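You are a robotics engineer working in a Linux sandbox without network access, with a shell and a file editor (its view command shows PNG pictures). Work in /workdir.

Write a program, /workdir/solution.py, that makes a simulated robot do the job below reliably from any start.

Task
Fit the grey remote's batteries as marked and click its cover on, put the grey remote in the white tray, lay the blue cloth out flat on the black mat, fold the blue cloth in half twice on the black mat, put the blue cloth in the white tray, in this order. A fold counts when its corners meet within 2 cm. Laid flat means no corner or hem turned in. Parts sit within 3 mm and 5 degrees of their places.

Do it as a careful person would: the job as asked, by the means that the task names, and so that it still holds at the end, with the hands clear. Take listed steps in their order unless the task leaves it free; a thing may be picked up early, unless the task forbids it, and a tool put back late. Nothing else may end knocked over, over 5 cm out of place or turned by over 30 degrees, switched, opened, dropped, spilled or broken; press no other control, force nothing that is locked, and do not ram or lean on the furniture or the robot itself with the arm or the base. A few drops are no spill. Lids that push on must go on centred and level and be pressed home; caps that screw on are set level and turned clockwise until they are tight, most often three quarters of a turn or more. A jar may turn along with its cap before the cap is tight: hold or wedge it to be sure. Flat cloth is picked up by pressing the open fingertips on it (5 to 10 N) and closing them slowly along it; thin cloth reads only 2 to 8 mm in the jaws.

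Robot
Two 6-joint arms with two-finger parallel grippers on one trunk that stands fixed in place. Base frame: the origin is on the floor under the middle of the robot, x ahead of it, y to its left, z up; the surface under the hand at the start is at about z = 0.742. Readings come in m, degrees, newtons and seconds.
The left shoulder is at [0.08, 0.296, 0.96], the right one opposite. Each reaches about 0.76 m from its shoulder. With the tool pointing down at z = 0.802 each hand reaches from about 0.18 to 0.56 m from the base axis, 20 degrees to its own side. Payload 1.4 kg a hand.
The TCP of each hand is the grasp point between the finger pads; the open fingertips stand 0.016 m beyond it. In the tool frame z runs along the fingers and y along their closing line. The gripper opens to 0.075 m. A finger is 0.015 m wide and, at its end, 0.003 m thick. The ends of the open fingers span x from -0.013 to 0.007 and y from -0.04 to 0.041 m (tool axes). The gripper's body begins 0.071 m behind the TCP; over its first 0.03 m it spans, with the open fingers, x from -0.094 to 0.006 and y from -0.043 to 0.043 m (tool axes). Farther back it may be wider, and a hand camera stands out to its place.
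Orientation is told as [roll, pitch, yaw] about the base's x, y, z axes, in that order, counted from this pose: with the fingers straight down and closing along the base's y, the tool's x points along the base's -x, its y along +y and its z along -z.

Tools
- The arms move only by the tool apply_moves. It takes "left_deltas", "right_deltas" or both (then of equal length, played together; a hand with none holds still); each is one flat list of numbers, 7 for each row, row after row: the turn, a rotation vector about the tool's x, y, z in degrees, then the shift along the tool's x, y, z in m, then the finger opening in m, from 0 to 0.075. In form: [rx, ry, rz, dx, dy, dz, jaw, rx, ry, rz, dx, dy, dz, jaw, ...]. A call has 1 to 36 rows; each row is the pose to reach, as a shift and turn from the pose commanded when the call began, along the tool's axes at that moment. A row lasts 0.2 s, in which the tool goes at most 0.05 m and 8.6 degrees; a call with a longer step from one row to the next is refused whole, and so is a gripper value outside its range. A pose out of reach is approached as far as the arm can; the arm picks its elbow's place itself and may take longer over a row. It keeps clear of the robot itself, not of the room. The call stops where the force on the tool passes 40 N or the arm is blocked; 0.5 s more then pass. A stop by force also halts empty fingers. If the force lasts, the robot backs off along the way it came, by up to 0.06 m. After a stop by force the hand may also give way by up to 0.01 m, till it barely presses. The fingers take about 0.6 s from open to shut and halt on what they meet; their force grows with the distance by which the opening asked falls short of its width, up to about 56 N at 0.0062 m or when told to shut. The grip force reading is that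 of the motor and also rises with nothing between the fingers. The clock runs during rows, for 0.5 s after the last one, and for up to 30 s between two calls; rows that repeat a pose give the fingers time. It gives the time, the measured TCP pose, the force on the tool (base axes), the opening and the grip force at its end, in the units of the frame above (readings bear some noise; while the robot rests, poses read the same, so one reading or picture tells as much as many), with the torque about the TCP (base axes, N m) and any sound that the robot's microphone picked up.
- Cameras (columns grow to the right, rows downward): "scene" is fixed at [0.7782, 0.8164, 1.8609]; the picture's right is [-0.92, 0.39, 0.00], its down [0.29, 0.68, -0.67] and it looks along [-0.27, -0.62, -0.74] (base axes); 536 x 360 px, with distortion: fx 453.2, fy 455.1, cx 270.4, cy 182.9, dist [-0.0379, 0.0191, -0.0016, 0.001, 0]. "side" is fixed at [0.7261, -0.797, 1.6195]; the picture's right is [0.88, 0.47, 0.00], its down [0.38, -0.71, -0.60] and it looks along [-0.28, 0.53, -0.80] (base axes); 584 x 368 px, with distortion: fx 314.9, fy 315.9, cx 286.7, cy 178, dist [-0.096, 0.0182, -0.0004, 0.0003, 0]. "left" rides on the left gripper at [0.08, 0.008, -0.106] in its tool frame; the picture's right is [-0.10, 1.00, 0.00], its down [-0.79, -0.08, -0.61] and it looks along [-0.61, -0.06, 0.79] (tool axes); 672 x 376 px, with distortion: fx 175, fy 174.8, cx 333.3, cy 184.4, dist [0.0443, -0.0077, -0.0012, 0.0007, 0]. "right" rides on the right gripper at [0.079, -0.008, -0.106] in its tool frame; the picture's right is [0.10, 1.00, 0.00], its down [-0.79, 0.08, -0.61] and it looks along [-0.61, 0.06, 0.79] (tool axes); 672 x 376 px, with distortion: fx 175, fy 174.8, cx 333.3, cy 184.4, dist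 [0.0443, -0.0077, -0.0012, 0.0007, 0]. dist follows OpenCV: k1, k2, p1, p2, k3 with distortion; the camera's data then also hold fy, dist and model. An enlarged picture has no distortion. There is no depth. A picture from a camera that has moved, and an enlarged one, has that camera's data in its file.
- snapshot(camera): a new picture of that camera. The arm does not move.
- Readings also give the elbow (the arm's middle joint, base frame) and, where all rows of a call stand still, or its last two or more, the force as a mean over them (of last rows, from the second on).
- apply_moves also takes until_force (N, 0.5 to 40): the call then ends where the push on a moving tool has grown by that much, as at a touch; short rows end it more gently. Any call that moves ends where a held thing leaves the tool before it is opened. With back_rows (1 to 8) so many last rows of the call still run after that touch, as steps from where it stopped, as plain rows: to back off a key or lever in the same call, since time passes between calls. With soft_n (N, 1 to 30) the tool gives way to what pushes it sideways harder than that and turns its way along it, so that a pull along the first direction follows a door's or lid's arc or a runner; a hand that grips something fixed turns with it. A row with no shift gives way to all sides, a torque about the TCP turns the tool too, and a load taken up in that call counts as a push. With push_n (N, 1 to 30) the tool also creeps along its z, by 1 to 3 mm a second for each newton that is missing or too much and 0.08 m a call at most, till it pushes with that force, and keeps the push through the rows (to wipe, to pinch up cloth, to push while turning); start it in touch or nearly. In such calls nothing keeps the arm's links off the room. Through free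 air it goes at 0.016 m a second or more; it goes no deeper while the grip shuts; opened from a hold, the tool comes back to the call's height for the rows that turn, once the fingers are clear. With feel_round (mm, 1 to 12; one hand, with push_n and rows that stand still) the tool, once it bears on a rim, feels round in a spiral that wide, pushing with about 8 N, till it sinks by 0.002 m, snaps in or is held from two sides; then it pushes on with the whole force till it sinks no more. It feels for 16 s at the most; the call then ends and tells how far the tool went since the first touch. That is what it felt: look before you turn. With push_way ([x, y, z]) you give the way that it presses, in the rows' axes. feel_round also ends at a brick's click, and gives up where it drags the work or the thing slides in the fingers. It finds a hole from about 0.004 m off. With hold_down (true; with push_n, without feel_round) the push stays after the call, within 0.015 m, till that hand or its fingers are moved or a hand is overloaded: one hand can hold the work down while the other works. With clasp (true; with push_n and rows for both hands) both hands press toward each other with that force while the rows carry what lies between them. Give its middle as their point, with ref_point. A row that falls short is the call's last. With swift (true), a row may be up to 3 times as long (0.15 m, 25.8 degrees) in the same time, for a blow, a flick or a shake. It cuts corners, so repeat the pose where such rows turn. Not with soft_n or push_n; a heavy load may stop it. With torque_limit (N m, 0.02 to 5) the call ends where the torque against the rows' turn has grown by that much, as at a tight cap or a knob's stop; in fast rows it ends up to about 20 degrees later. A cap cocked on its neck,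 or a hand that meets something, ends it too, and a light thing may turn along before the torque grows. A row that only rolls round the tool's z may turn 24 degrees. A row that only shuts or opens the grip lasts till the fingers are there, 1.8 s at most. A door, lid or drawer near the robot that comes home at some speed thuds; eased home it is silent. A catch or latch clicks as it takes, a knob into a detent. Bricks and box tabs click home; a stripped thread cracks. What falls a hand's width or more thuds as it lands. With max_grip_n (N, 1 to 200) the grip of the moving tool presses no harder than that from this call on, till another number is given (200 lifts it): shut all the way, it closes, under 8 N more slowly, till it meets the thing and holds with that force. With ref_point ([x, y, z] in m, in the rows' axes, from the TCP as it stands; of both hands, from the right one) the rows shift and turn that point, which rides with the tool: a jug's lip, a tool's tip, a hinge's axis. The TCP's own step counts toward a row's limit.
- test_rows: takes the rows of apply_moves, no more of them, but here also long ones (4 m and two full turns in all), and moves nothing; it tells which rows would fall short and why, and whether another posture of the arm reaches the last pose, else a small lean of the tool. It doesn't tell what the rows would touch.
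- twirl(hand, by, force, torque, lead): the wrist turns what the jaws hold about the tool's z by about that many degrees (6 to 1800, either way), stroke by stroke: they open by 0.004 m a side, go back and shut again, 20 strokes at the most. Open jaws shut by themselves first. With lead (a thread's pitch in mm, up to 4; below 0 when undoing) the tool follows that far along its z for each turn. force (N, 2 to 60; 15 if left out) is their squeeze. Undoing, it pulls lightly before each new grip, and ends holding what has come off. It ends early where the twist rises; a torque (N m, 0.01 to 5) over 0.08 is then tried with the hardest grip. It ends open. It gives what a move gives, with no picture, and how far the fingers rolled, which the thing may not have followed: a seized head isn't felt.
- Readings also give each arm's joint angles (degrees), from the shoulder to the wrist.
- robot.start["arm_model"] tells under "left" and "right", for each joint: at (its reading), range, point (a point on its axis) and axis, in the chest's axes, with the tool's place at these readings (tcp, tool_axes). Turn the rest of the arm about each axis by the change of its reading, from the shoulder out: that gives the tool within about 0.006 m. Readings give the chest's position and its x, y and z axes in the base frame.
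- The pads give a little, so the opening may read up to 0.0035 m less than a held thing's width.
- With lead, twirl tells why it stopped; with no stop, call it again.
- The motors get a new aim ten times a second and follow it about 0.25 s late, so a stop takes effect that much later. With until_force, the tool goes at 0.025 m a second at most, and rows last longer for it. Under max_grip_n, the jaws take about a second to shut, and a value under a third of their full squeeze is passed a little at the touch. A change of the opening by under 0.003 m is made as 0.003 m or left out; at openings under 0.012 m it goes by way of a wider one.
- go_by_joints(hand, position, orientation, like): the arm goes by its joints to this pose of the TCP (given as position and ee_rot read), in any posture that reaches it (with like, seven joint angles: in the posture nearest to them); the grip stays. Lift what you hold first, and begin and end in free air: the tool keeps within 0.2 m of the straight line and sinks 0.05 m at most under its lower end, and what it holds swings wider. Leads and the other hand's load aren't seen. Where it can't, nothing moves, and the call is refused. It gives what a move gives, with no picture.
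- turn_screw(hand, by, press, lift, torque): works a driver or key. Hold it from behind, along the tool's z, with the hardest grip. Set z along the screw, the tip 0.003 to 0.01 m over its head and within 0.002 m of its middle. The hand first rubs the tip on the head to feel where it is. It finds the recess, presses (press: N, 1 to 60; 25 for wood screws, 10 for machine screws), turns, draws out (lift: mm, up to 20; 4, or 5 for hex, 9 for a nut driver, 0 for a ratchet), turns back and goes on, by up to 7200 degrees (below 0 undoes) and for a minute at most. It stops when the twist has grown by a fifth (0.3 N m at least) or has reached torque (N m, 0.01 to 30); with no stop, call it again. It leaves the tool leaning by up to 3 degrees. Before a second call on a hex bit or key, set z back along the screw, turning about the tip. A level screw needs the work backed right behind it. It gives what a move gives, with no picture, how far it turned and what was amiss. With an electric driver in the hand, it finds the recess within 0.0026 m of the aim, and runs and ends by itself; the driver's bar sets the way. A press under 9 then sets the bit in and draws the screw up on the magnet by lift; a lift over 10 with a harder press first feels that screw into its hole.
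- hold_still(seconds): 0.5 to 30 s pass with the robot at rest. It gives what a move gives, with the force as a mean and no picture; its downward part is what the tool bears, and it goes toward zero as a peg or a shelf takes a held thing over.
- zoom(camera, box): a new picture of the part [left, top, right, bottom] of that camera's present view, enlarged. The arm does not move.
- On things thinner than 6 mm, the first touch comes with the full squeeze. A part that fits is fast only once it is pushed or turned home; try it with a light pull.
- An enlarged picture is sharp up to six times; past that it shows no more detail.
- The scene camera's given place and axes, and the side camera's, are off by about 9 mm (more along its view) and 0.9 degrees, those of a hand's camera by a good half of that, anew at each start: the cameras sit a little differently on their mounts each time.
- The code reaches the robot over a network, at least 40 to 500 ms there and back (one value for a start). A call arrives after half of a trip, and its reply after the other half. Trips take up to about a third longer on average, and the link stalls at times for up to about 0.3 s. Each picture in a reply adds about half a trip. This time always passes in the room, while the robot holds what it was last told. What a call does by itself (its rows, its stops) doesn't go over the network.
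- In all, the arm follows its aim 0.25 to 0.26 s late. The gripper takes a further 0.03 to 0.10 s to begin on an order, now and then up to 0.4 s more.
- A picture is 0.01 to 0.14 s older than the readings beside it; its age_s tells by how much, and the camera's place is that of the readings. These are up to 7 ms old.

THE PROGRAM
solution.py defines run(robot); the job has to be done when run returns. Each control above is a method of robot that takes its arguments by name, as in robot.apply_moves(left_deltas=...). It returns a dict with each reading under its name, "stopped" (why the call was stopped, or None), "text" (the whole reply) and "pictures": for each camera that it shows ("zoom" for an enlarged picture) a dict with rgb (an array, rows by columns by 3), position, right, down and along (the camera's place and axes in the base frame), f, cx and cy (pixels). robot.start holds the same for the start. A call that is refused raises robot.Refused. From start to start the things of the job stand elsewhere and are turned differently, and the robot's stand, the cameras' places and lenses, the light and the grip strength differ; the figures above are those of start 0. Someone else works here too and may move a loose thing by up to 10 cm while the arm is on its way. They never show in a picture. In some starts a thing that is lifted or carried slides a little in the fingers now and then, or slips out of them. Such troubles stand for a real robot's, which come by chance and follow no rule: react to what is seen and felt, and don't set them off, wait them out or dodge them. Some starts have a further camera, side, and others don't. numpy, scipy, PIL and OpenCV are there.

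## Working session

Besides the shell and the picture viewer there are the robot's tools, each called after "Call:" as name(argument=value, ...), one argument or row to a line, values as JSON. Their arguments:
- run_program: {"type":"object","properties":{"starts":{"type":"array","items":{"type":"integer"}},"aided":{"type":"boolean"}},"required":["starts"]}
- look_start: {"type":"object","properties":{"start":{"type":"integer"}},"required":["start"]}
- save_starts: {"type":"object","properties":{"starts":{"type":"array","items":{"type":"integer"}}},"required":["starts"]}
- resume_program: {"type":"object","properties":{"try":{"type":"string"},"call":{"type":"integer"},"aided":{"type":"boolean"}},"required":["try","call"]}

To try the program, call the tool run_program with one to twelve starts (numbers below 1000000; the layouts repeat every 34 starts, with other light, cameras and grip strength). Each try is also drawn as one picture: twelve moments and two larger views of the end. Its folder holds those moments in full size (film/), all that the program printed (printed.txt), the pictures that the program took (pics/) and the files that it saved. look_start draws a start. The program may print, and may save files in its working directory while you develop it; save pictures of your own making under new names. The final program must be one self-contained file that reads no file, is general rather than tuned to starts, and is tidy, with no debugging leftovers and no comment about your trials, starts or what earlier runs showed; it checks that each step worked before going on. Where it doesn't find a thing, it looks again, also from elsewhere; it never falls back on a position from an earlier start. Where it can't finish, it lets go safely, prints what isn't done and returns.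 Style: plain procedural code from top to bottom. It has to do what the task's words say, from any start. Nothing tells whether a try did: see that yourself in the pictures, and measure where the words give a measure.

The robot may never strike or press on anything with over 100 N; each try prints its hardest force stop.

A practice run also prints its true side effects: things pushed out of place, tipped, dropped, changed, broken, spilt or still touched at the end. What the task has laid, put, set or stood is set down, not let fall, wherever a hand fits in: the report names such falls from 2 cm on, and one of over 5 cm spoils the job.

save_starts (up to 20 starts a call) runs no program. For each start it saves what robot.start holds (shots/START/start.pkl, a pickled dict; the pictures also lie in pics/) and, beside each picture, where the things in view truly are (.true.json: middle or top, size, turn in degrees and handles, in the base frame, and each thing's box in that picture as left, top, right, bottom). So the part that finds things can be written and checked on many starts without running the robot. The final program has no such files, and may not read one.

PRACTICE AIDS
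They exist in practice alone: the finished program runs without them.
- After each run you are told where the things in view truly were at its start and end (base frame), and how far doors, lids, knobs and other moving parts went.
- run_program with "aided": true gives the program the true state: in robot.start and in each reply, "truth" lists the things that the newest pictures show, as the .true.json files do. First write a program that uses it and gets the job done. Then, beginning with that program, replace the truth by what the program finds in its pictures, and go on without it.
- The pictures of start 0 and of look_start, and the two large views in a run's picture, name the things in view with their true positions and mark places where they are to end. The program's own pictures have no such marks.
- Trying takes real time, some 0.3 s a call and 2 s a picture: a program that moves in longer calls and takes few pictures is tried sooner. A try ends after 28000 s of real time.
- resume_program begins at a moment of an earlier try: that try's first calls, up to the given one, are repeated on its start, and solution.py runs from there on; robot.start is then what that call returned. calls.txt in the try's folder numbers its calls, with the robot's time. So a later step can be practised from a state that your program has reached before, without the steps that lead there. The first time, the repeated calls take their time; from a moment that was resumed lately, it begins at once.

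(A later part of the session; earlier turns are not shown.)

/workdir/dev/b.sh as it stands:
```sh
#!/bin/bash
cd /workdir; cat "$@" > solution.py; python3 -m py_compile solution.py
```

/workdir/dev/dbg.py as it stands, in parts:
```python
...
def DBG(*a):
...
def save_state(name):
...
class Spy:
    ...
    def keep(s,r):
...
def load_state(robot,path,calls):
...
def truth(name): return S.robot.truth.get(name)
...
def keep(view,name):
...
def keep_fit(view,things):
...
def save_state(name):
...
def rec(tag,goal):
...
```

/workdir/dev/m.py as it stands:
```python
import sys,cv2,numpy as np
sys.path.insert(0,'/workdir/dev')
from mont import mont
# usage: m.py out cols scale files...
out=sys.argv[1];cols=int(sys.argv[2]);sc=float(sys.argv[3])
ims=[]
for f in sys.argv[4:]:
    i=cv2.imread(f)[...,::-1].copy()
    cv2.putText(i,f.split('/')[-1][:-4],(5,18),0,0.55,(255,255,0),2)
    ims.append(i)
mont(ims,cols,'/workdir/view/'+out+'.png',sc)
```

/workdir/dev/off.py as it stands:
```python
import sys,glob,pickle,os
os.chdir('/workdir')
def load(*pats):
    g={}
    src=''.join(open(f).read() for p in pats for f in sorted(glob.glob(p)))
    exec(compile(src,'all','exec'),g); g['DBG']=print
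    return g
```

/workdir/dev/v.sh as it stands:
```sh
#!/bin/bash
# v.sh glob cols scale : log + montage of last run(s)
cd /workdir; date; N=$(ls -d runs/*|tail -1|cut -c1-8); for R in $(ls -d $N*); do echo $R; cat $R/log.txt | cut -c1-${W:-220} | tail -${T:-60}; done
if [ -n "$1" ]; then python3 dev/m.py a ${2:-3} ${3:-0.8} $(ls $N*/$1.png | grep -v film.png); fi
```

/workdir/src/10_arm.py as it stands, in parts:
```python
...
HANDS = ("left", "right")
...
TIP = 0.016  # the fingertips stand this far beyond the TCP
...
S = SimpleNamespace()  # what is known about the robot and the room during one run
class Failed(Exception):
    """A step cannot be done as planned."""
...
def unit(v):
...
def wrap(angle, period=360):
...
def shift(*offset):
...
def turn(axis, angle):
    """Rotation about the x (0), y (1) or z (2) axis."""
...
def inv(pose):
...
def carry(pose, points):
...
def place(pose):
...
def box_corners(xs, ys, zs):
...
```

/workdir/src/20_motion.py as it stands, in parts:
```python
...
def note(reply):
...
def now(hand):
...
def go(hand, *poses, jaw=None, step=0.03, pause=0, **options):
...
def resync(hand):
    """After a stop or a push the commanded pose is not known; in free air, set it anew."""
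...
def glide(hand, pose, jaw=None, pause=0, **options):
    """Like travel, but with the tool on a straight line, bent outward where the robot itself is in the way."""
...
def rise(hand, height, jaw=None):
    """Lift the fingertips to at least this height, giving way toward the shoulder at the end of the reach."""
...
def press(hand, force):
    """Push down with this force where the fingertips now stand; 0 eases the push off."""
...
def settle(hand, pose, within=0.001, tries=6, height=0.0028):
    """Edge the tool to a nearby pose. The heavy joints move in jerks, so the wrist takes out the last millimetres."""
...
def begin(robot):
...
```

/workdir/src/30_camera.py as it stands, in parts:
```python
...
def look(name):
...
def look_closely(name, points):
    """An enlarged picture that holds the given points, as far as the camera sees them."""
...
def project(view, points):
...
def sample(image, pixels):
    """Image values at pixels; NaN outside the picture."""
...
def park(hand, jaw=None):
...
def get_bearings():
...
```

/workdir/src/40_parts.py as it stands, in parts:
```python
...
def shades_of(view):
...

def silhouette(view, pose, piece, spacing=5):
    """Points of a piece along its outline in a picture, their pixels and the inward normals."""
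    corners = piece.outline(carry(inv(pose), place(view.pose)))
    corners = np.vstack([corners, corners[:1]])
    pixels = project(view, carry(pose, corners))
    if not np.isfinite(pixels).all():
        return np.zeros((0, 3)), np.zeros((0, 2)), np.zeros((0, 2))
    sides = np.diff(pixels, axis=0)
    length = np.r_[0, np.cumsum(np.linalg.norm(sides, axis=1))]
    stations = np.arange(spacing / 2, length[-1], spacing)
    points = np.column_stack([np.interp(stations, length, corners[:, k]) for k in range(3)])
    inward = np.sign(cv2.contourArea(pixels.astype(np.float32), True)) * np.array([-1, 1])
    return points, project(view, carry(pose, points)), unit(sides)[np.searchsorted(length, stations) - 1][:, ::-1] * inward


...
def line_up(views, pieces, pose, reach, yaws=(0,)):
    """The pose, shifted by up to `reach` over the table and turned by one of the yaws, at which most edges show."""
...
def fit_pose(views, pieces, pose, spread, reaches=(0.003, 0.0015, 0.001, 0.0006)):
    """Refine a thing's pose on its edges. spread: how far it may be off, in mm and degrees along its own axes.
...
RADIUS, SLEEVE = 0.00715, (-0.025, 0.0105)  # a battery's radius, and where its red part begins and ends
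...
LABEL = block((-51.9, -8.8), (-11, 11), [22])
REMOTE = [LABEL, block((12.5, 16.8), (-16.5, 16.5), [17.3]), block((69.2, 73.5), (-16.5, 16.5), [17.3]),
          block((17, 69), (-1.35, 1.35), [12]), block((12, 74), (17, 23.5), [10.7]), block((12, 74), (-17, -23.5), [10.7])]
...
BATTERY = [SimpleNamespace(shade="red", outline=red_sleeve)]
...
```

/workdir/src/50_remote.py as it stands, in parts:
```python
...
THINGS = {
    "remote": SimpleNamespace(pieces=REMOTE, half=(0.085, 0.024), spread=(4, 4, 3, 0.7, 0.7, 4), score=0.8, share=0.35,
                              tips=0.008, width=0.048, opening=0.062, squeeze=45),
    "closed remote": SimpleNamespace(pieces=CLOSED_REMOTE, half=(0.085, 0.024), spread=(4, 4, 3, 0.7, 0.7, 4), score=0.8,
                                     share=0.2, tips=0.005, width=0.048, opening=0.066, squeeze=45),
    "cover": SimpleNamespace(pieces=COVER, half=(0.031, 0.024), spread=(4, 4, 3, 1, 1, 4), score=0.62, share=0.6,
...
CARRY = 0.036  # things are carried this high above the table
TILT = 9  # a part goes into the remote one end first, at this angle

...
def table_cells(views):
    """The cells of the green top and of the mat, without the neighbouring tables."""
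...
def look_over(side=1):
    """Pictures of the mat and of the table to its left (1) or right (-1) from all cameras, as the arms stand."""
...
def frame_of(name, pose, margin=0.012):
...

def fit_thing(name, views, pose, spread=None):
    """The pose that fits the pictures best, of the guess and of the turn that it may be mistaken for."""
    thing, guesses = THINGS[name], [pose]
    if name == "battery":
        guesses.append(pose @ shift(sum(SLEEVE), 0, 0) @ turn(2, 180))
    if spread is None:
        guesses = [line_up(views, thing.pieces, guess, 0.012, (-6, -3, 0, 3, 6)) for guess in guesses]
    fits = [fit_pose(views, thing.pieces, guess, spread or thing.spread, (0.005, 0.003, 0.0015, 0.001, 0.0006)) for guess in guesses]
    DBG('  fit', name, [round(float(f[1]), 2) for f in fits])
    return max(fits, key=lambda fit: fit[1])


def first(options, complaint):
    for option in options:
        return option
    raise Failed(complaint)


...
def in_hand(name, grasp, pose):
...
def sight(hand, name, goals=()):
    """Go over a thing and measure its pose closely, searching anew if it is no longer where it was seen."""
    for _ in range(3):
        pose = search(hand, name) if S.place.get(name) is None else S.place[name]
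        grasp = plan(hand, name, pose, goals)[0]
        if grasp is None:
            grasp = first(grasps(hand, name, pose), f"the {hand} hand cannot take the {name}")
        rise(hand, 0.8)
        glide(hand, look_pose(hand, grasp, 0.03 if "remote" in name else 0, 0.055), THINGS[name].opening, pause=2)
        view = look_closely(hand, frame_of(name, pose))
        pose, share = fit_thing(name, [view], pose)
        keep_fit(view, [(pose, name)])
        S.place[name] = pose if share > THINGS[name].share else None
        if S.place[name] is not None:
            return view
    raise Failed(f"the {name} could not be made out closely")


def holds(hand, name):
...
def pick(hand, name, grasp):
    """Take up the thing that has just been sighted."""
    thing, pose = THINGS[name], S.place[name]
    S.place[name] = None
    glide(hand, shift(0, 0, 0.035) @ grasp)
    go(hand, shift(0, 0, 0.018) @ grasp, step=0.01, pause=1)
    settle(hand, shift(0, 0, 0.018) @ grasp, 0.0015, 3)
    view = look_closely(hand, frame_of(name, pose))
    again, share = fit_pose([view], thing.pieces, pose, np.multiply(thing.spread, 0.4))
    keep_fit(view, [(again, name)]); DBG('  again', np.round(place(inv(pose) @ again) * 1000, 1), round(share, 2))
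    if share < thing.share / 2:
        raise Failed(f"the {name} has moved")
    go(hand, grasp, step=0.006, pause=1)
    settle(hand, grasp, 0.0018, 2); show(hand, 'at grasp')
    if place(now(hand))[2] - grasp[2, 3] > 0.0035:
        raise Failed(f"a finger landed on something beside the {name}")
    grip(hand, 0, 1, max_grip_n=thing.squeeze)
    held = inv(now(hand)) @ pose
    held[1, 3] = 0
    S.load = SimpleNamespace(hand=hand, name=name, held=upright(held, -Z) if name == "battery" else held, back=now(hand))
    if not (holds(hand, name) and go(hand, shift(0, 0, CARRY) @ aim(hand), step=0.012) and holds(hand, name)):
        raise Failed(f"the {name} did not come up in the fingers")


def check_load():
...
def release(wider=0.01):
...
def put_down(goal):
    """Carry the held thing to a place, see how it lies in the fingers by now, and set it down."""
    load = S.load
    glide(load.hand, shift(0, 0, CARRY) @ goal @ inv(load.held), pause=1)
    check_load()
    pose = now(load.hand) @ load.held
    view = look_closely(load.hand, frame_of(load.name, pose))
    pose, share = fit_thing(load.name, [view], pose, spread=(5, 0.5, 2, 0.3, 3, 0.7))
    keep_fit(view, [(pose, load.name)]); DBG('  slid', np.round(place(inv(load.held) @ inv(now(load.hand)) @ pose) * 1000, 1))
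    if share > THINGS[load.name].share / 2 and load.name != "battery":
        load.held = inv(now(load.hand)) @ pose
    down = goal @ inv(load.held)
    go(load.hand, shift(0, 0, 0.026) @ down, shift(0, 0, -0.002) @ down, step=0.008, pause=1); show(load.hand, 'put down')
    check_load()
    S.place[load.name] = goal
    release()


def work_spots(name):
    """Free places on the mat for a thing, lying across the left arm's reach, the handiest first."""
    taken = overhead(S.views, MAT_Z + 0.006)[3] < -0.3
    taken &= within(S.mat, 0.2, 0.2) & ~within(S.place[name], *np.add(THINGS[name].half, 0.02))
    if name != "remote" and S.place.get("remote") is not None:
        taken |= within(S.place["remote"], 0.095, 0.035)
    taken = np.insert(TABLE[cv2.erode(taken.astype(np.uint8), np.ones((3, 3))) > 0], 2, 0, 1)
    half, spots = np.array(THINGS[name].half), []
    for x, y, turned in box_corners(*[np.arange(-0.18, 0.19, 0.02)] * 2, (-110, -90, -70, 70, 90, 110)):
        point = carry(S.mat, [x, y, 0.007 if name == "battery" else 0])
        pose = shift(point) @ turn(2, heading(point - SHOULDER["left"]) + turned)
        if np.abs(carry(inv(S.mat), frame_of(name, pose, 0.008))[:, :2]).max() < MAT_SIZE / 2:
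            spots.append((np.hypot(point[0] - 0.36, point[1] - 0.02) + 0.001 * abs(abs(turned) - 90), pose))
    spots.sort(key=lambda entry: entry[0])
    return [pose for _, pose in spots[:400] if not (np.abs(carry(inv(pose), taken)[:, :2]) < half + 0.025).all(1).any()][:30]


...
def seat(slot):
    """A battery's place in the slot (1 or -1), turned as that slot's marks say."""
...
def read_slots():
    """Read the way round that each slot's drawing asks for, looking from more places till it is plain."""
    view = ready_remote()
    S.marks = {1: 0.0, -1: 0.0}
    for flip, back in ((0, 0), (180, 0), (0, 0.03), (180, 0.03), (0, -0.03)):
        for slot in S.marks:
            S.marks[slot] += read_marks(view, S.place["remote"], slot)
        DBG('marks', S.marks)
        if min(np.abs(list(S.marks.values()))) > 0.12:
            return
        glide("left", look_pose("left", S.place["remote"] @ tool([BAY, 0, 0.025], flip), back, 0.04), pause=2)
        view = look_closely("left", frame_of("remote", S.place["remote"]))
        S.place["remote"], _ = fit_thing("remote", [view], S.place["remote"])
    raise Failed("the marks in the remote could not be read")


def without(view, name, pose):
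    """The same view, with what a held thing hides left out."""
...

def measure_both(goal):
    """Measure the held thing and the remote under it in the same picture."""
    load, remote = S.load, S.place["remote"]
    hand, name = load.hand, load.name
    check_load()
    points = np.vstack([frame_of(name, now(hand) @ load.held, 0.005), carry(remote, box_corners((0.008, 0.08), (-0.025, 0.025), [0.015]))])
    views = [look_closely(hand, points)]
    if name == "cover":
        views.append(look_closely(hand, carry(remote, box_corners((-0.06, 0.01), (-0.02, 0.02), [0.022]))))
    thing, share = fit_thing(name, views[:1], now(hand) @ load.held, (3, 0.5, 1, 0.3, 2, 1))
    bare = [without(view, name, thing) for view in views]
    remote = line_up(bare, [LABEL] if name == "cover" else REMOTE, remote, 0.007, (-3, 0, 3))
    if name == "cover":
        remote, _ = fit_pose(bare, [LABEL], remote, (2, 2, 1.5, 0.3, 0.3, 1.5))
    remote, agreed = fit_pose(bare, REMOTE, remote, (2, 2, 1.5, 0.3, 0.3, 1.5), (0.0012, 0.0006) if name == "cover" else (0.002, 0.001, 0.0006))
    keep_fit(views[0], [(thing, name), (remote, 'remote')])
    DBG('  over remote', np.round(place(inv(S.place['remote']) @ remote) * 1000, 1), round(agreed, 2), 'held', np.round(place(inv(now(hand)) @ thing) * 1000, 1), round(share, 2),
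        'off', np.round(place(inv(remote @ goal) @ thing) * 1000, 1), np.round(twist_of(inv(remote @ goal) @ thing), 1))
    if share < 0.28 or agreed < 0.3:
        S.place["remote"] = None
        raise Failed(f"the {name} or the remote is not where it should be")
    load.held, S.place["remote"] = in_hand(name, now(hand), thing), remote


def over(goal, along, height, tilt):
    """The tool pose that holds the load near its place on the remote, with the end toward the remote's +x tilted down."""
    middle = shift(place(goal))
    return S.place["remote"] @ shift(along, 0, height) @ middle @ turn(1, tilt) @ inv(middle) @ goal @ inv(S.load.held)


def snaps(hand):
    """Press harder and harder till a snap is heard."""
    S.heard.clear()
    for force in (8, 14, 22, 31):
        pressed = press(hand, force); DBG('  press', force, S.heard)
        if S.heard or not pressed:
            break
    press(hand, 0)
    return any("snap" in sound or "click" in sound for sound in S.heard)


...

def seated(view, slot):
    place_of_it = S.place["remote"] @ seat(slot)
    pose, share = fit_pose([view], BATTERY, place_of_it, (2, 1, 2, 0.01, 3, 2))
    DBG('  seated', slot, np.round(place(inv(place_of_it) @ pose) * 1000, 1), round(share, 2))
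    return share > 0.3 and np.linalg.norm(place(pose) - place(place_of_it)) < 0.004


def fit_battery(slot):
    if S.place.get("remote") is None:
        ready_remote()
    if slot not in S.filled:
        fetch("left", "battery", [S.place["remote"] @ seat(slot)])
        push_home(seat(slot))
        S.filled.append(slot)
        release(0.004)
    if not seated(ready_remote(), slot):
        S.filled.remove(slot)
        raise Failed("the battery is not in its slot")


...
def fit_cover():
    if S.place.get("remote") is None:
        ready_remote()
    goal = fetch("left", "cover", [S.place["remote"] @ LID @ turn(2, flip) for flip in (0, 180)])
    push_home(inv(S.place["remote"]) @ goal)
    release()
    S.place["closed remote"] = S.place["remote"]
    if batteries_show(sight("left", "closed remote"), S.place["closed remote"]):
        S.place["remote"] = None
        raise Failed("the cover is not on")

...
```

```bash
cd /workdir; sed -n 84,96p runs/043_start0/calls.txt | cut -c1-250; echo; sed -n 84,96p runs/044_start0/calls.txt | cut -c1-250; grep -c snap runs/043_start*/calls.txt
```

```text
84 152.9 s apply_moves
85 154.7 s apply_moves
86 156.4 s apply_moves
87 158.1 s apply_moves
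88 159.9 s apply_moves
89 161.6 s apply_moves
90 163.4 s apply_moves
91 164.7 s apply_moves
92 165.0 s zoom
93 166.8 s apply_moves
94 168.0 s apply_moves
95 169.1 s apply_moves
96 170.7 s apply_moves

84 151.4 s apply_moves
85 151.6 s snapshot
86 153.3 s apply_moves
87 153.5 s snapshot
88 155.6 s apply_moves
89 155.8 s snapshot
90 157.7 s apply_moves
91 157.9 s snapshot
92 159.8 s apply_moves
93 160.0 s snapshot
94 161.9 s apply_moves
95 162.1 s snapshot
96 163.6 s apply_moves
runs/043_start0/calls.txt:23
runs/043_start11/calls.txt:23
runs/043_start12/calls.txt:22
runs/043_start18/calls.txt:23
runs/043_start27/calls.txt:22
runs/043_start9/calls.txt:23
```

```bash
cd /workdir; cat > dev/e9.py <<'E'


def tparts():
    look('scene');r=truth('grey remote')[0];R=shift(r['centre'])@turn(2,r['yaw']+180)@shift(0,0,-.011)
    DBG('       TRUE',r['centre'],r['tilt'],[(np.round(carry(inv(R),t['centre'])*1000).tolist(),round(wrap(t['yaw']-r['yaw']+180)),t['tilt']) for t in truth('red battery')][0])
@guard
def run(robot):
    load_state(robot,'/workdir/runs/043_start0/cal.pkl',88);note(robot.start);DBG(robot.start['text']);tparts()
    v=look_closely('left',frame_of('battery',now('left')@shift(0,0,.012),.03));keep(v,'p1')
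E
dev/b.sh src/[1-5]*.py dev/dbg.py dev/e9.py
```

```text
(no output)
```

Call:
resume_program(
  try="043_start0",
  call=88,
  aided=true,
)

```text
start 0: the program ran to its end; ended at 161 s after 2 calls; force stops 0; side effects: hb remote is still touched; hb cell0 is still touched; picture: runs/045_start0/film.png
truly, at the start (base frame, m): grey remote middle [0.394, 0.238, 0.751], turned -89.0 degrees; red battery middle [0.274, 0.236, 0.747], turned -140.0 degrees; red battery middle [0.474, 0.276, 0.747], turned 5.0 degrees; battery cover middle [0.322, 0.209, 0.746], turned -93.0 degrees; white tray top [0.516, -0.465, 0.744], turned -70.0 degrees; blue cloth middle [0.645, 0.296, 0.763], its own corners [[0.549, 0.357, 0.741], [0.558, 0.257, 0.741], [0.701, 0.225, 0.746], [0.655, 0.39, 0.741]], 23% lying open; black mat top [0.486, -0.08, 0.742], turned -90.0 degrees; battery rest middle [0.319, 0.3, 0.745], turned -90.0 degrees
truly, at the end (base frame, m): grey remote middle [0.36, 0.019, 0.753], turned 46.0 degrees; red battery middle [0.337, -0.017, 0.756], turned 46.0 degrees; red battery middle [0.474, 0.276, 0.747], turned 5.0 degrees; battery cover middle [0.322, 0.209, 0.746], turned -93.0 degrees; white tray top [0.516, -0.465, 0.744], turned -70.0 degrees; blue cloth middle [0.645, 0.296, 0.763], its own corners [[0.549, 0.357, 0.741], [0.558, 0.257, 0.741], [0.701, 0.225, 0.746], [0.655, 0.39, 0.741]], 23% lying open; black mat top [0.486, -0.08, 0.742], turned -90.0 degrees; battery rest middle [0.319, 0.3, 0.745], turned -90.0 degrees; white tray middle [0.516, -0.465, 0.752], turned -70.0 degrees; round lens middle [0.336, -0.755, 0.758], turned -90.0 degrees; round lens middle [0.386, -0.755, 0.758], turned -90.0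 degrees
```

```bash
cd /workdir; T=200 W=150 dev/v.sh p1 1 1
```

```text
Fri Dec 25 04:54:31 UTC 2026
runs/045_start0
[  160|  60] t: 159.9
left_position: [0.3304, -0.006, 0.7609]
left_ee_rot: [-3.2, -2.4, -131.6]
left_contact_force: [-0.7, 0.0, 31.3]
left_ft_torque: [0.09, 0.08, 0.0]
left_finger_gap: 0.0132
left_finger_force: 27.4
left_joint angles: [53.4, 47.4, 0.0, 88.9, 46.3, 87.0, -78.3]
left_elbow: [0.1879, 0.1281, 1.1392]
right_position: [0.2686, -0.4105, 0.9989]
right_ee_rot: [0.9, -9.2, -9.3]
right_contact_force: [-0.8, 0.3, -0.1]
right_ft_torque: [0.0, 0.06, -0.03]
right_finger_gap: 0.075
right_finger_force: 0.0
right_joint angles: [-27.2, -6.4, 0.0, 105.4, 72.5, 86.3, -17.8]
right_elbow: [0.0511, -0.296, 1.2221]
left joints allow a turn about the tool's z of: [30.0, -200.0]
chest position: [-0.0004, -0.0001, 0.96]
chest axes: [[1.0, 0.0, 0.0004], [0.0, 1.0, 0.0], [-0.0004, 0.0, 1.0]]
[  160|  61]        TRUE [0.36, 0.019, 0.753] 0 ([42.0, 8.0, 14.0], -180, 7)
```

View /workdir/view/a.png

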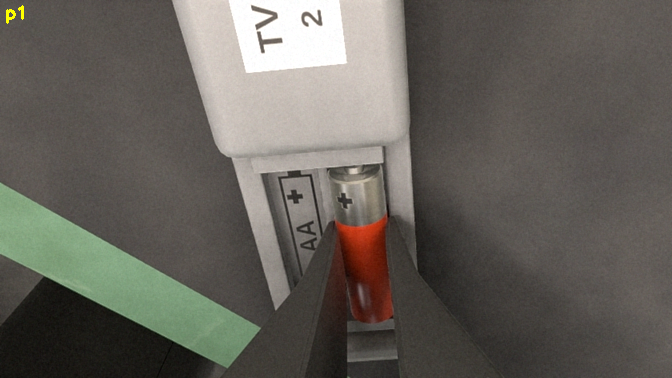

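```bash
cd /workdir; python3 - <<'E'
s=open('src/40_parts.py').read()
s=s.replace('''def silhouette(''','''def cap_shows(view, pose):
    """How plainly the sides of a battery's silver cap stand out where they should be, from 0 to 1."""
    eye = carry(inv(pose), place(view.pose))
    side = unit(np.cross(X, eye))
    seen, steps = shades_of(view), []
    for out in (side, -side):
        inner, outer = (project(view, carry(pose, np.outer(np.linspace(0.013, 0.022, 10), X) + out * (RADIUS + k))) for k in (-0.0018, 0.0012))
        steps.append(np.linalg.norm([weight * (sample(image, inner) - sample(image, outer))
                                     for image, weight in ((np.log(seen.light), 2), (seen.green, 18), (seen.blue, 12))], axis=0))
    return np.minimum(np.nan_to_num(steps, nan=0.3), 1).mean()


def silhouette(''')
open('src/40_parts.py','w').write(s)
E
cat > /tmp/p.py <<'E'
import sys;sys.path.insert(0,'dev')
import off,pickle,glob
G=off.load('src/[1-5]*.py');globals().update(G)
def both(v,pose,spread=None):
    out=[]
    for g in(pose,pose@shift(sum(SLEEVE),0,0)@turn(2,180)):
        if spread is None: g=line_up([v],BATTERY,g,.012,(-6,-3,0,3,6))
        p,sh=fit_pose([v],BATTERY,g,spread or THINGS['battery'].spread,(0.005, 0.003, 0.0015, 0.001, 0.0006));out.append((round(float(sh),2),round(float(cap_shows(v,p)),2)))
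    return out
for f in sorted(glob.glob('runs/029_start*/data.pkl')):
    S.__dict__.update(pickle.load(open(f.replace('data','cal'),'rb')))
    d=pickle.load(open(f,'rb'))
    print(f[9:17],[both(v,shift(p)@turn(2,yaw)) for n,p,yaw,v in d[2] if n=='red battery'])
for r in sorted(glob.glob('runs/043_start*')):
    S.__dict__.update(pickle.load(open(r+'/cal.pkl','rb')));o=[]
    for f in sorted(glob.glob(r+'/f0[5-7].view')):
        v,th=pickle.load(open(f,'rb'))
        if th[0][1]=='battery': o.append(both(v,th[0][0],(3,.5,1,.3,2,1) if len(th)>1 else None))
    print(r[9:],o)
E
OMP_NUM_THREADS=1 python3 /tmp/p.py
```

```text
start12/ [[(0.97, 0.91), (0.61, 0.42)]]
start14/ [[(0.95, 1.0), (0.55, 0.12)], [(0.9, 0.89), (0.96, 0.11)]]
start18/ [[(0.97, 0.93), (0.6, 0.5)], [(0.94, 0.76), (0.7, 0.35)]]
start20/ [[(0.93, 0.87), (0.7, 0.57)], [(0.99, 0.99), (0.83, 0.13)]]
start26/ [[(0.96, 0.98), (0.64, 0.1)], [(0.96, 0.71), (0.82, 0.41)]]
start27/ [[(0.95, 0.96), (0.7, 0.64)], [(0.96, 0.96), (0.58, 0.07)]]
start31/ [[(0.94, 0.9), (0.75, 0.55)], [(0.96, 0.92), (0.51, 0.57)]]
start9/d [[(0.96, 0.97), (0.69, 0.42)], [(0.96, 0.69), (0.78, 0.37)]]
start0 [[(0.99, 0.96), (0.79, 0.6)], [(0.91, 0.93), (0.49, 0.82)], [(0.47, 0.9), (0.17, 0.3)]]
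start11 [[(0.96, 0.97), (0.49, 0.56)], [(0.98, 0.97), (0.45, 0.72)], [(0.53, 0.63), (0.23, 0.3)]]
start12 [[(0.99, 0.09), (0.93, 1.0)], [(0.02, 0.3), (0.06, 0.29)]]
start18 [[(0.93, 0.95), (0.78, 0.37)], [(0.94, 0.96), (0.54, 0.61)]]
start27 [[(0.97, 0.98), (0.61, 0.07)], [(0.95, 1.0), (0.6, 0.07)], [(0.85, 0.3), (0.73, 0.21)]]
start9 [[(0.96, 0.95), (0.58, 0.37)], [(0.88, 0.97), (0.67, 0.31)], [(0.43, 0.75), (0.13, 0.25)]]
```

```bash
cd /workdir; python3 - <<'E'
s=open('src/50_remote.py').read()
a=s.index('def fit_thing(');b=s.index('def first(')
s=s[:a]+'''def make_out(name, view, pose):
    """The pose of a lying thing that fits the picture best, and the share of its edges that agree with it."""
    thing, fits = THINGS[name], []
    for guess in [pose] + [pose @ shift(sum(SLEEVE), 0, 0) @ turn(2, 180)] * (name == "battery"):
        guess = line_up([view], thing.pieces, guess, 0.012, (-6, -3, 0, 3, 6))
        fits.append(fit_pose([view], thing.pieces, guess, thing.spread, WIDE))
    DBG('  fit', name, [round(float(f[1]), 2) for f in fits])
    return max(fits, key=lambda fit: fit[1] + (0.6 * cap_shows(view, fit[0]) if name == "battery" else 0))


'''+s[b:]
s=s.replace("pose, share = fit_thing(name, [view], pose)","pose, share = make_out(name, view, pose)")
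s=s.replace('''S.place["remote"], _ = fit_thing("remote", [view], S.place["remote"])''','''S.place["remote"], _ = make_out("remote", view, S.place["remote"])''')
s=s.replace("fit_thing(load.name, [view], pose, spread=(5, 0.5, 2, 0.3, 3, 0.7))","fit_pose([view], THINGS[load.name].pieces, pose, (5, 0.5, 2, 0.3, 3, 0.7), WIDE)")
s=s.replace("TILT = 9 ","WIDE = (0.007, 0.004, 0.002, 0.001, 0.0006)  # the reaches of a fit that starts from a rough guess\nTILT = 9 ")
s=s.replace('''    if share < thing.share / 2:
        raise Failed(f"the {name} has moved")''','''    in_sight = np.isfinite(sample(shades_of(view).light, project(view, frame_of(name, pose, -0.004)))).mean() > 0.7
    if in_sight and share < thing.share / 2:
        raise Failed(f"the {name} has moved")''')
a=s.index('def measure_both(');b=s.index('def over(')
s=s[:a]+'''def look_past_load():
    """Pictures of the held part and the remote under it: one with the part, and all of them without it."""
    load, remote = S.load, S.place["remote"]
    part = now(load.hand) @ load.held
    frames = [np.vstack([frame_of(load.name, part, 0.005), carry(remote, box_corners((0.008, 0.08), (-0.025, 0.025), [0.015]))])]
    if load.name == "cover":
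        frames.append(carry(remote, box_corners((-0.06, 0.01), (-0.02, 0.02), [0.022])))
    views = [look_closely(load.hand, frame) for frame in frames]
    return views[0], [without(view, load.name, part) for view in views]


def locate_remote(views, guess, reach):
    """The remote's pose under the held part. The cover hides the bay, so there the label leads."""
    spread = (2, 2, 1.5, 0.3, 0.3, 1.5)
    if S.load.name == "cover":
        guess, _ = fit_pose(views, [LABEL], line_up(views, [LABEL], guess, reach, (-3, 0, 3)), spread)
        return fit_pose(views, REMOTE, guess, spread, (0.0012, 0.0006))
    return fit_pose(views, REMOTE, line_up(views, REMOTE, guess, reach, (-3, 0, 3)), spread, (0.002, 0.001, 0.0006))


def measure_both(goal):
    """Measure the held part and the remote under it in the same picture."""
    load = S.load
    check_load()
    view, bare = look_past_load()
    part, share = fit_pose([view], THINGS[load.name].pieces, now(load.hand) @ load.held, (3, 0.5, 1, 0.3, 2, 1), WIDE)
    remote, agreed = locate_remote(bare, S.place["remote"], 0.008)
    keep_fit(view, [(part, load.name), (remote, 'remote')])
    DBG('  over remote', np.round(place(inv(S.place['remote']) @ remote) * 1000, 1), round(agreed, 2), 'held', np.round(place(inv(now(load.hand)) @ part) * 1000, 1), round(share, 2))
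    if share < 0.28 or agreed < 0.35:
        S.place["remote"] = None
        raise Failed(f"the {load.name} or the remote is not where it should be")
    load.held, S.place["remote"] = in_hand(load.name, now(load.hand), part), remote


'''+s[b:]
a=s.index('def snaps(');b=s.index('def seated(')
s=s[:a]+'''def snapped():
    return any("snap" in sound or "click" in sound for sound in S.heard)


def holds_fast(hand):
    """Pull lightly at the held part and see whether the remote comes along; if so, set it down again."""
    S.place["remote"], _ = locate_remote(look_past_load()[1], S.place["remote"], 0.008)
    low = now(hand)
    go(hand, shift(0, 0, 0.013) @ low, step=0.004, pause=1)
    bare = look_past_load()[1]
    stayed, came = (locate_remote(bare, guess, 0.003)[1] for guess in (S.place["remote"], now(hand) @ inv(low) @ S.place["remote"]))
    DBG('  pull: stayed', round(stayed, 2), 'came', round(came, 2))
    if came > stayed:
        go(hand, low, step=0.004, pause=1)
    return came > stayed


def push_home(goal, short, forces):
    """Dip one end of the held part into the bay, slide it up to the bay's end, level it and press it in."""
    hand = S.load.hand
    glide(hand, over(goal, -short, 0.036, 0))
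    for start in np.add(-short, (0, 0, -0.002, 0.002)):
        go(hand, over(goal, start, 0.028, TILT), step=0.008, pause=1)
        measure_both(goal)
        go(hand, over(goal, start, 0.019, TILT), step=0.005, pause=1)
        settle(hand, over(goal, start, 0.019, TILT), 0.0008, 4)
        S.heard.clear()
        go(hand, over(goal, start, 0.0105, TILT), step=0.003, pause=1); rec('dipped', goal)
        go(hand, over(goal, start + 0.006, 0.0105, TILT), step=0.002); rec('slid', goal)
        go(hand, *(over(goal, start + 0.006 + 0.002 * k, 0.0105 - 0.006 * k, TILT * (1 - k)) for k in np.linspace(0.2, 1, 5)), pause=1); rec('level', goal)
        for force in forces:
            if snapped() or not press(hand, force):
                break
        press(hand, 0); rec('pressed %d' % force, goal)
        check_load()
        if holds_fast(hand) or snapped():
            return
        resync(hand)
    raise Failed(f"the {S.load.name} did not go into its place")


'''+s[b:]
s=s.replace("push_home(seat(slot))","push_home(seat(slot), 0.0035, (12, 20))").replace('push_home(inv(S.place["remote"]) @ goal)','push_home(inv(S.place["remote"]) @ goal, 0.006, (10, 20, 29))')
s=s.replace('''def work_spots(''','''def recover():
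    """After a mishap: take what is still held back to where it came from, let go and lift the hands clear."""
    load = S.load
    if load and holds(load.hand, load.name):
        try:
            rise(load.hand, load.back[2, 3] - TIP + CARRY)
            glide(load.hand, shift(0, 0, CARRY) @ load.back)
            go(load.hand, load.back, step=0.008, pause=1)
        except Failed as trouble:
            print(trouble)
    if load:
        release()
    for hand in HANDS:
        rise(hand, 0.84)


def attempt(step, *arguments, tries=5):
    """Do a step, starting it afresh after each mishap."""
    for _ in range(tries):
        try:
            return step(*arguments)
        except Failed as trouble:
            print(f"{trouble}; trying again"); DBG('MISHAP', trouble)
            recover()
    raise Failed(f"too many mishaps")


def work_spots(''')
open('src/50_remote.py','w').write(s)
E
cat > dev/e9.py <<'E'


@guard
def run(robot):
    st=int(os.getcwd().split('start')[-1])
    begin(Spy(robot));get_bearings();save_state('cal')
    S.place={};S.filled=[];S.load=None;S.table=table_cells(look_over())
    attempt(read_slots)
    for slot in(1,-1): attempt(fit_battery,slot)
    attempt(fit_cover);save_state('closed')
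    attempt(stow_remote);park('right');save_state('stowed')
E
cat > dev/l.sh <<'E'
#!/bin/bash
# l.sh [regex of lines to keep] : filtered logs of last run
cd /workdir; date; N=$(ls -d runs/*|tail -1|cut -c1-8); for R in $(ls -d $N*); do echo "== $R"; grep -E "${1:-.}" $R/log.txt | grep -v -E '^ *(File|try: f)|~~|\^\^' | sed -E 's/^\[ *([0-9]+)\|[ 0-9]+\]/\1/; s/np.float(32|64)//g; s/ +/ /g' | cut -c1-${W:-150} | tail -${T:-80}; done
E
chmod +x dev/l.sh; dev/b.sh src/[1-5]*.py dev/dbg.py dev/e9.py
```

```text
(no output)
```

Call:
run_program(
  starts=[0,9,12,18,11,27],
)

```text
start 0: the program ran to its end; ended at 371 s after 223 calls; force stops 1, the hardest at 40 N; side effects: none; picture: runs/046_start0/film.png
truly, at the start (base frame, m): grey remote middle [0.394, 0.238, 0.751], turned -89.0 degrees; red battery middle [0.274, 0.236, 0.747], turned -140.0 degrees; red battery middle [0.474, 0.276, 0.747], turned 5.0 degrees; battery cover middle [0.322, 0.209, 0.746], turned -93.0 degrees; white tray top [0.516, -0.465, 0.744], turned -70.0 degrees; blue cloth middle [0.645, 0.296, 0.763], its own corners [[0.549, 0.357, 0.741], [0.558, 0.257, 0.741], [0.701, 0.225, 0.746], [0.655, 0.39, 0.741]], 23% lying open; black mat top [0.486, -0.08, 0.742], turned -90.0 degrees; battery rest middle [0.319, 0.3, 0.745], turned -90.0 degrees
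truly, at the end (base frame, m): grey remote middle [0.414, -0.497, 0.755], turned -72.0 degrees; red battery middle [0.392, -0.46, 0.757], turned -71.0 degrees; red battery middle [0.41, -0.454, 0.758], turned -72.0 degrees; battery cover middle [0.399, -0.458, 0.766], turned 108.0 degrees; white tray top [0.516, -0.465, 0.744], turned -70.0 degrees; blue cloth middle [0.645, 0.296, 0.763], its own corners [[0.549, 0.357, 0.741], [0.558, 0.257, 0.741], [0.701, 0.225, 0.746], [0.655, 0.39, 0.741]], 23% lying open; black mat top [0.486, -0.08, 0.742], turned -90.0 degrees; battery rest middle [0.319, 0.3, 0.745], turned -90.0 degrees; white tray middle [0.516, -0.465, 0.752], turned -70.0 degrees; round lens middle [0.336, -0.755, 0.758], turned -90.0 degrees; round lens middle [0.386, -0.755, 0.758], turned -90.0 degrees

start 9: the program ran to its end; ended at 501 s after 373 calls; force stops 0; side effects: none; picture: runs/046_start9/film.png
truly, at the start (base frame, m): grey remote middle [0.404, 0.045, 0.753], turned 116.0 degrees; red battery middle [0.354, 0.203, 0.755], turned 95.0 degrees; red battery middle [0.46, 0.181, 0.747], turned -167.0 degrees; battery cover middle [0.297, 0.072, 0.746], turned -79.0 degrees; white tray top [0.504, -0.526, 0.744], turned -90.0 degrees; blue cloth middle [0.615, 0.141, 0.767], its own corners [[0.514, 0.179, 0.749], [0.556, 0.065, 0.741], [0.679, 0.111, 0.741], [0.604, 0.243, 0.741]], 21% lying open; black mat top [0.486, -0.18, 0.742], turned -90.0 degrees; battery rest middle [0.371, 0.237, 0.745], turned -84.0 degrees
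truly, at the end (base frame, m): grey remote middle [0.407, -0.532, 0.755], turned -90.0 degrees; red battery middle [0.398, -0.49, 0.758], turned -89.0 degrees; red battery middle [0.416, -0.49, 0.758], turned -90.0 degrees; battery cover middle [0.315, -0.029, 0.748], turned -146.0 degrees; white tray top [0.504, -0.526, 0.744], turned -90.0 degrees; blue cloth middle [0.615, 0.141, 0.767], its own corners [[0.514, 0.179, 0.749], [0.556, 0.065, 0.741], [0.679, 0.111, 0.741], [0.604, 0.243, 0.741]], 21% lying open; black mat top [0.486, -0.18, 0.742], turned -90.0 degrees; battery rest middle [0.371, 0.238, 0.745], turned -84.0 degrees; white tray middle [0.504, -0.526, 0.752], turned -90.0 degrees
the remote did not come up in the fingers; trying again
the cover did not go into its place; trying again

start 12: the program ran to its end; ended at 340 s after 199 calls; force stops 0; side effects: none; picture: runs/046_start12/film.png
truly, at the start (base frame, m): grey remote middle [0.362, 0.276, 0.751], turned -86.0 degrees; red battery middle [0.295, 0.444, 0.747], turned 165.0 degrees; red battery middle [0.194, 0.224, 0.747], turned 14.0 degrees; battery cover middle [0.235, 0.164, 0.746], turned 91.0 degrees; white tray top [0.383, -0.463, 0.744], turned -81.0 degrees; blue cloth middle [0.57, 0.272, 0.76], its own corners [[0.472, 0.312, 0.741], [0.492, 0.195, 0.741], [0.627, 0.244, 0.741], [0.556, 0.346, 0.741]], 25% lying open; black mat top [0.386, -0.08, 0.742], turned -90.0 degrees; battery rest middle [0.219, 0.3, 0.745], turned -90.0 degrees
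truly, at the end (base frame, m): grey remote middle [0.358, 0.023, 0.753], turned 48.0 degrees; red battery middle [0.323, -0.002, 0.754], turned 48.0 degrees; red battery middle [0.337, -0.014, 0.754], turned 49.0 degrees; battery cover middle [0.235, 0.164, 0.746], turned 91.0 degrees; white tray top [0.383, -0.463, 0.744], turned -81.0 degrees; blue cloth middle [0.57, 0.272, 0.76], its own corners [[0.472, 0.312, 0.741], [0.492, 0.195, 0.741], [0.627, 0.244, 0.741], [0.556, 0.346, 0.741]], 25% lying open; black mat top [0.386, -0.08, 0.742], turned -90.0 degrees; white tray middle [0.383, -0.463, 0.752], turned -81.0 degrees; battery rest middle [0.219, 0.3, 0.745], turned -90.0 degrees; round lens middle [0.286, -0.755, 0.758], turned -90.0 degrees; round lens middle [0.236, -0.755, 0.758], turned -90.0 degrees; round lens middle [0.286, -0.795, 0.758], turned -90.0 degrees; round lens middle [0.236, -0.795, 0.758], turned -90.0 degrees
the battery is not in its slot; trying again
the battery did not come up in the fingers; trying again
a finger landed on something beside the battery; trying again
the battery did not come up in the fingers; trying again
the battery did not come up in the fingers; trying again

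start 18: the program ran to its end; ended at 378 s after 230 calls; force stops 0; side effects: none; picture: runs/046_start18/film.png
truly, at the start (base frame, m): grey remote middle [0.308, 0.123, 0.751], turned -86.0 degrees; red battery middle [0.226, 0.297, 0.747], turned -169.0 degrees; red battery middle [0.195, 0.137, 0.747], turned 93.0 degrees; battery cover middle [0.214, 0.052, 0.747], turned 23.0 degrees; white tray top [0.354, -0.569, 0.744], turned -89.0 degrees; blue cloth middle [0.554, 0.18, 0.759], its own corners [[0.432, 0.194, 0.748], [0.468, 0.107, 0.741], [0.625, 0.167, 0.744], [0.522, 0.231, 0.749]], 24% lying open; black mat top [0.386, -0.18, 0.742], turned -90.0 degrees; battery rest middle [0.203, 0.22, 0.745], turned -79.0 degrees
truly, at the end (base frame, m): grey remote middle [0.359, -0.059, 0.753], turned 40.0 degrees; red battery middle [0.321, -0.079, 0.754], turned 40.0 degrees; red battery middle [0.333, -0.093, 0.754], turned 40.0 degrees; battery cover middle [0.214, 0.052, 0.747], turned 23.0 degrees; white tray top [0.354, -0.569, 0.744], turned -89.0 degrees; blue cloth middle [0.554, 0.18, 0.759], its own corners [[0.432, 0.194, 0.748], [0.468, 0.107, 0.741], [0.625, 0.167, 0.744], [0.522, 0.231, 0.749]], 24% lying open; black mat top [0.386, -0.18, 0.742], turned -90.0 degrees; white tray middle [0.354, -0.569, 0.752], turned -89.0 degrees; battery rest middle [0.203, 0.22, 0.745], turned -79.0 degrees
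the battery is not in its slot; trying again
the battery did not come up in the fingers; trying again
a finger landed on something beside the battery; trying again
the battery did not come up in the fingers; trying again
a finger landed on something beside the battery; trying again

start 11: the program ran to its end; ended at 396 s after 254 calls; force stops 0; side effects: none; picture: runs/046_start11/film.png
truly, at the start (base frame, m): grey remote middle [0.436, 0.161, 0.751], turned -170.0 degrees; red battery middle [0.43, 0.247, 0.747], turned 88.0 degrees; red battery middle [0.386, 0.301, 0.747], turned -176.0 degrees; battery cover middle [0.507, 0.281, 0.746], turned -65.0 degrees; white tray top [0.485, -0.506, 0.744], turned -95.0 degrees; blue cloth middle [0.638, 0.22, 0.761], its own corners [[0.545, 0.268, 0.741], [0.565, 0.168, 0.744], [0.69, 0.179, 0.741], [0.609, 0.29, 0.746]], 23% lying open; black mat top [0.536, -0.13, 0.742], turned -90.0 degrees; battery rest middle [0.369, 0.25, 0.745], turned -90.0 degrees
truly, at the end (base frame, m): grey remote middle [0.41, -0.03, 0.753], turned 49.0 degrees; red battery middle [0.389, -0.068, 0.754], turned 49.0 degrees; red battery middle [0.375, -0.056, 0.755], turned 49.0 degrees; battery cover middle [0.507, 0.281, 0.746], turned -65.0 degrees; white tray top [0.485, -0.506, 0.744], turned -95.0 degrees; blue cloth middle [0.638, 0.22, 0.761], its own corners [[0.545, 0.268, 0.741], [0.565, 0.168, 0.744], [0.69, 0.179, 0.741], [0.609, 0.29, 0.746]], 23% lying open; black mat top [0.536, -0.13, 0.742], turned -90.0 degrees; battery rest middle [0.369, 0.25, 0.745], turned -90.0 degrees; white tray middle [0.485, -0.506, 0.752], turned -95.0 degrees
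the battery is not in its slot; trying again
the battery could not be made out closely; trying again
a finger landed on something beside the battery; trying again
the battery could not be made out closely; trying again
the battery could not be made out closely; trying again

start 27: the program ran to its end; ended at 395 s after 251 calls; force stops 0; side effects: none; picture: runs/046_start27/film.png
truly, at the start (base frame, m): grey remote middle [0.381, 0.461, 0.751], turned 108.0 degrees; red battery middle [0.22, 0.387, 0.747], turned -94.0 degrees; red battery middle [0.335, 0.294, 0.747], turned 50.0 degrees; battery cover middle [0.263, 0.507, 0.746], turned 44.0 degrees; white tray top [0.395, -0.324, 0.744], turned -87.0 degrees; blue cloth middle [0.591, 0.357, 0.759], its own corners [[0.485, 0.419, 0.741], [0.5, 0.297, 0.741], [0.631, 0.311, 0.741], [0.595, 0.452, 0.748]], 27% lying open; black mat top [0.436, 0.02, 0.742], turned -90.0 degrees; battery rest middle [0.28, 0.389, 0.745], turned -92.0 degrees; white tray middle [0.395, -0.324, 0.752], turned -87.0 degrees
truly, at the end (base frame, m): grey remote middle [0.287, -0.328, 0.755], turned 89.0 degrees; red battery middle [0.276, -0.37, 0.756], turned 89.0 degrees; red battery middle [0.295, -0.371, 0.759], turned 88.0 degrees; battery cover middle [0.291, -0.369, 0.764], turned -92.0 degrees; white tray top [0.396, -0.326, 0.744], turned -87.0 degrees; blue cloth middle [0.591, 0.357, 0.759], its own corners [[0.485, 0.419, 0.741], [0.5, 0.297, 0.741], [0.631, 0.311, 0.741], [0.595, 0.452, 0.748]], 27% lying open; black mat top [0.436, 0.02, 0.742], turned -90.0 degrees; battery rest middle [0.28, 0.389, 0.745], turned -92.0 degrees; white tray middle [0.396, -0.326, 0.752],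 turned -87.0 degrees; round lens middle [0.286, -0.655, 0.758], turned -90.0 degrees; round lens middle [0.336, -0.655, 0.758], turned -90.0 degrees; round lens middle [0.286, -0.695, 0.758], turned -90.0 degrees; round lens middle [0.336, -0.695, 0.758], turned -90.0 degrees; round lens middle [0.286, -0.735, 0.758], turned -90.0 degrees; round lens middle [0.336, -0.735, 0.758], turned -90.0 degrees; peg board middle [0.311, -0.755, 0.748], turned -90.0 degrees
the cover has moved; trying again
the closed remote did not come up in the fingers; trying again
```

```bash
cd /workdir; dev/l.sh 'MISHAP|pull|pressed|heard|seated|tray|STATE|Error|Failed|stopped'
```

```text
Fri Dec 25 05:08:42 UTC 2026
== runs/046_start0
78 STATE cal call 37
153 >> call 85 ['heard: snap']
156 pressed 20 [ 0.7 0.2 -1. ] [0.7, -1.7, 2.4]
159 pull: stayed 0.32 came 0.78
174 seated 1 [ 0.8 -0.3 -2.1] 0.81
218 pressed 20 [-3.3 0.8 1. ] [0.4, 0.1, 3.8]
220 pull: stayed 0.27 came 0.36
231 seated -1 [ 1.3 -0.3 3. ] 0.48
265 >> call 157 ['stops so far: 1, the hardest at 40 N', 'stopped in row 5 (left hand): the force on the tool passed its limit at 40 N (the readings a
269 pressed 29 [ 0.1 0.5 -5.5] [-1.2, -0.4, 2.6]
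272 pull: stayed 0.82 came 0.43
294 pressed 29 [ 1.6 -0.7 -1.7] [-0.2, 0.2, 4.9]
297 pull: stayed 0.51 came 0.52
313 STATE closed call 190
324 search tray [ 0.528 -0.468 0.74 ] 20 0.7
332 tray [ 0.518 -0.472 0.7411] 20.47228514448716 0.7443181818181818
368 in tray [[ 0.085 0.082 0.011]
371 STATE stowed call 223
== runs/046_start11
76 STATE cal call 37
158 pressed 20 [ 2.7 -0.4 -0.1] [0.6, -2.7, 2.6]
161 pull: stayed 0.3 came 0.65
173 seated 1 [-0.7 0.2 2.1] 0.72
212 >> call 126 ['heard: snap']
216 pressed 20 [ 1.4 -0.1 -0.5] [-1.9, 3.3, 0.0]
218 pull: stayed 0.44 came 0.42
228 seated -1 [ 0.5 -0.1 4.9] 0.67
228 MISHAP the battery is not in its slot
269 MISHAP the battery could not be made out closely
311 >> call 195 ['heard: snap']
316 MISHAP a finger landed on something beside the battery
355 MISHAP the battery could not be made out closely
394 MISHAP the battery could not be made out closely
 raise Failed(f"too many mishaps")
<run_path>.Failed: too many mishaps
== runs/046_start12
78 STATE cal call 35
159 >> call 87 ['heard: snap']
162 pressed 20 [ 1. -0.9 -1.3] [2.2, -1.6, 3.5]
165 pull: stayed 0.62 came 0.76
172 seated 1 [ 0.1 -0. 0.5] 0.79
219 pressed 20 [ 1.3 -1.3 -0.4] [-1.9, 1.0, 1.8]
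221 pull: stayed 0.26 came 0.49
238 seated -1 [-1.3 0.1 4.1] 0.83
238 MISHAP the battery is not in its slot
260 >> call 145 ['heard: snap']
262 MISHAP the battery did not come up in the fingers
287 MISHAP a finger landed on something beside the battery
309 MISHAP the battery did not come up in the fingers
335 MISHAP the battery did not come up in the fingers
 raise Failed(f"too many mishaps")
<run_path>.Failed: too many mishaps
== runs/046_start18
77 STATE cal call 37
152 >> call 89 ['heard: snap']
156 pressed 20 [ 0.9 -1.5 -0.6] [-1.5, 3.2, 1.3]
156 >> call 92 ['stopped in row 4 (left hand): the held thing left the tool; the commanded pose is now the measured one']
158 pull: stayed 0.77 came 0.42
169 seated 1 [-0.1 -0.2 -1.2] 0.83
215 pressed 20 [ 3.5 -4.3 -1.2] [-2.3, 6.2, 0.3]
218 pull: stayed 0.36 came 0.47
234 seated -1 [-1. -0. 5.] 0.79
234 MISHAP the battery is not in its slot
256 >> call 149 ['heard: snap']
258 MISHAP the battery did not come up in the fingers
312 MISHAP a finger landed on something beside the battery
350 MISHAP the battery did not come up in the fingers
376 MISHAP a finger landed on something beside the battery
 raise Failed(f"too many mishaps")
<run_path>.Failed: too many mishaps
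== runs/046_start27
72 STATE cal call 35
149 pressed 20 [ 2. -0.3 1.9] [0.6, -0.2, 1.8]
151 pull: stayed 0.36 came 0.62
158 seated 1 [-1. 0.2 3.4] 0.77
204 >> call 125 ['heard: snap']
207 pressed 20 [ 1.1 -0.6 -1. ] [1.0, -1.1, 3.7]
209 pull: stayed 0.36 came 0.45
225 seated -1 [-0.8 0.2 0.9] 0.8
244 MISHAP the cover has moved
290 pressed 29 [3.9 0.6 2.9] [0.8, -2.5, 4.8]
292 pull: stayed 0.39 came 0.41
308 STATE closed call 190
318 search tray [ 0.398 -0.328 0.74 ] 4 0.6
323 tray [ 0.3885 -0.3292 0.7403] 3.58109020183213 0.7600896860986547
334 >> call 210 ['stopped in row 4 (right hand): the held thing left the tool; the commanded pose is now the measured one']
337 MISHAP the closed remote did not come up in the fingers
346 search tray [ 0.398 -0.33 0.74 ] 4 0.6
352 tray [ 0.3886 -0.3289 0.7405] 3.6017734994848927 0.8117913832199547
392 in tray [[ 0.12 -0.093 0.001]
395 STATE stowed call 251
== runs/046_start9
73 STATE cal call 37
92 >> call 55 ['stopped in row 4 (left hand): the held thing left the tool; the commanded pose is now the measured one']
94 MISHAP the remote did not come up in the fingers
167 pressed 20 [ 2.9 0.1 -0.5] [0.9, -1.1, 3.2]
169 pull: stayed 0.36 came 0.75
176 seated 1 [0.1 0.1 1.9] 0.48
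233 pressed 20 [ 1.9 0.5 -0.5] [1.2, -1.4, 3.1]
236 pull: stayed 0.32 came 0.48
243 seated -1 [0.7 0. 2.2] 0.58
284 pressed 29 [2. 0.4 0.2] [0.3, -2.7, 4.2]
287 pull: stayed 0.83 came 0.83
302 pressed 29 [1.2 0.1 1.2] [1.7, -3.0, 5.5]
305 pull: stayed 0.68 came 0.31
320 pressed 29 [-1.4 1. 3.2] [1.9, -1.0, 4.9]
323 pull: stayed 0.68 came 0.48
343 pressed 29 [ 0.3 -0.6 1.8] [0.5, -1.6, 4.5]
346 pull: stayed 0.58 came 0.44
346 MISHAP the cover did not go into its place
396 pressed 29 [ 1.7 -0.4 2.6] [0.5, -2.9, 5.4]
399 pull: stayed 0.84 came 0.84
415 pressed 29 [ 0.2 -0.5 4.3] [0.0, 0.7, 5.3]
418 pull: stayed 0.68 came 0.68
432 >> call 328 ['stops so far: 1', 'stopped in row 5 (left hand): the arm was blocked; the commanded pose is now the measured one']
436 pressed 29 [-2.5 -0.1 3.9] [-0.2, -1.2, 3.6]
438 pull: stayed 0.75 came 0.78
446 STATE closed call 341
459 search tray [ 0.496 -0.534 0.74 ] 0 0.66
467 tray [ 0.4931 -0.535 0.7408] -0.2545388073302326 0.6989247311827957
496 in tray [[-0.083 -0.097 0. ]
501 STATE stowed call 373
```

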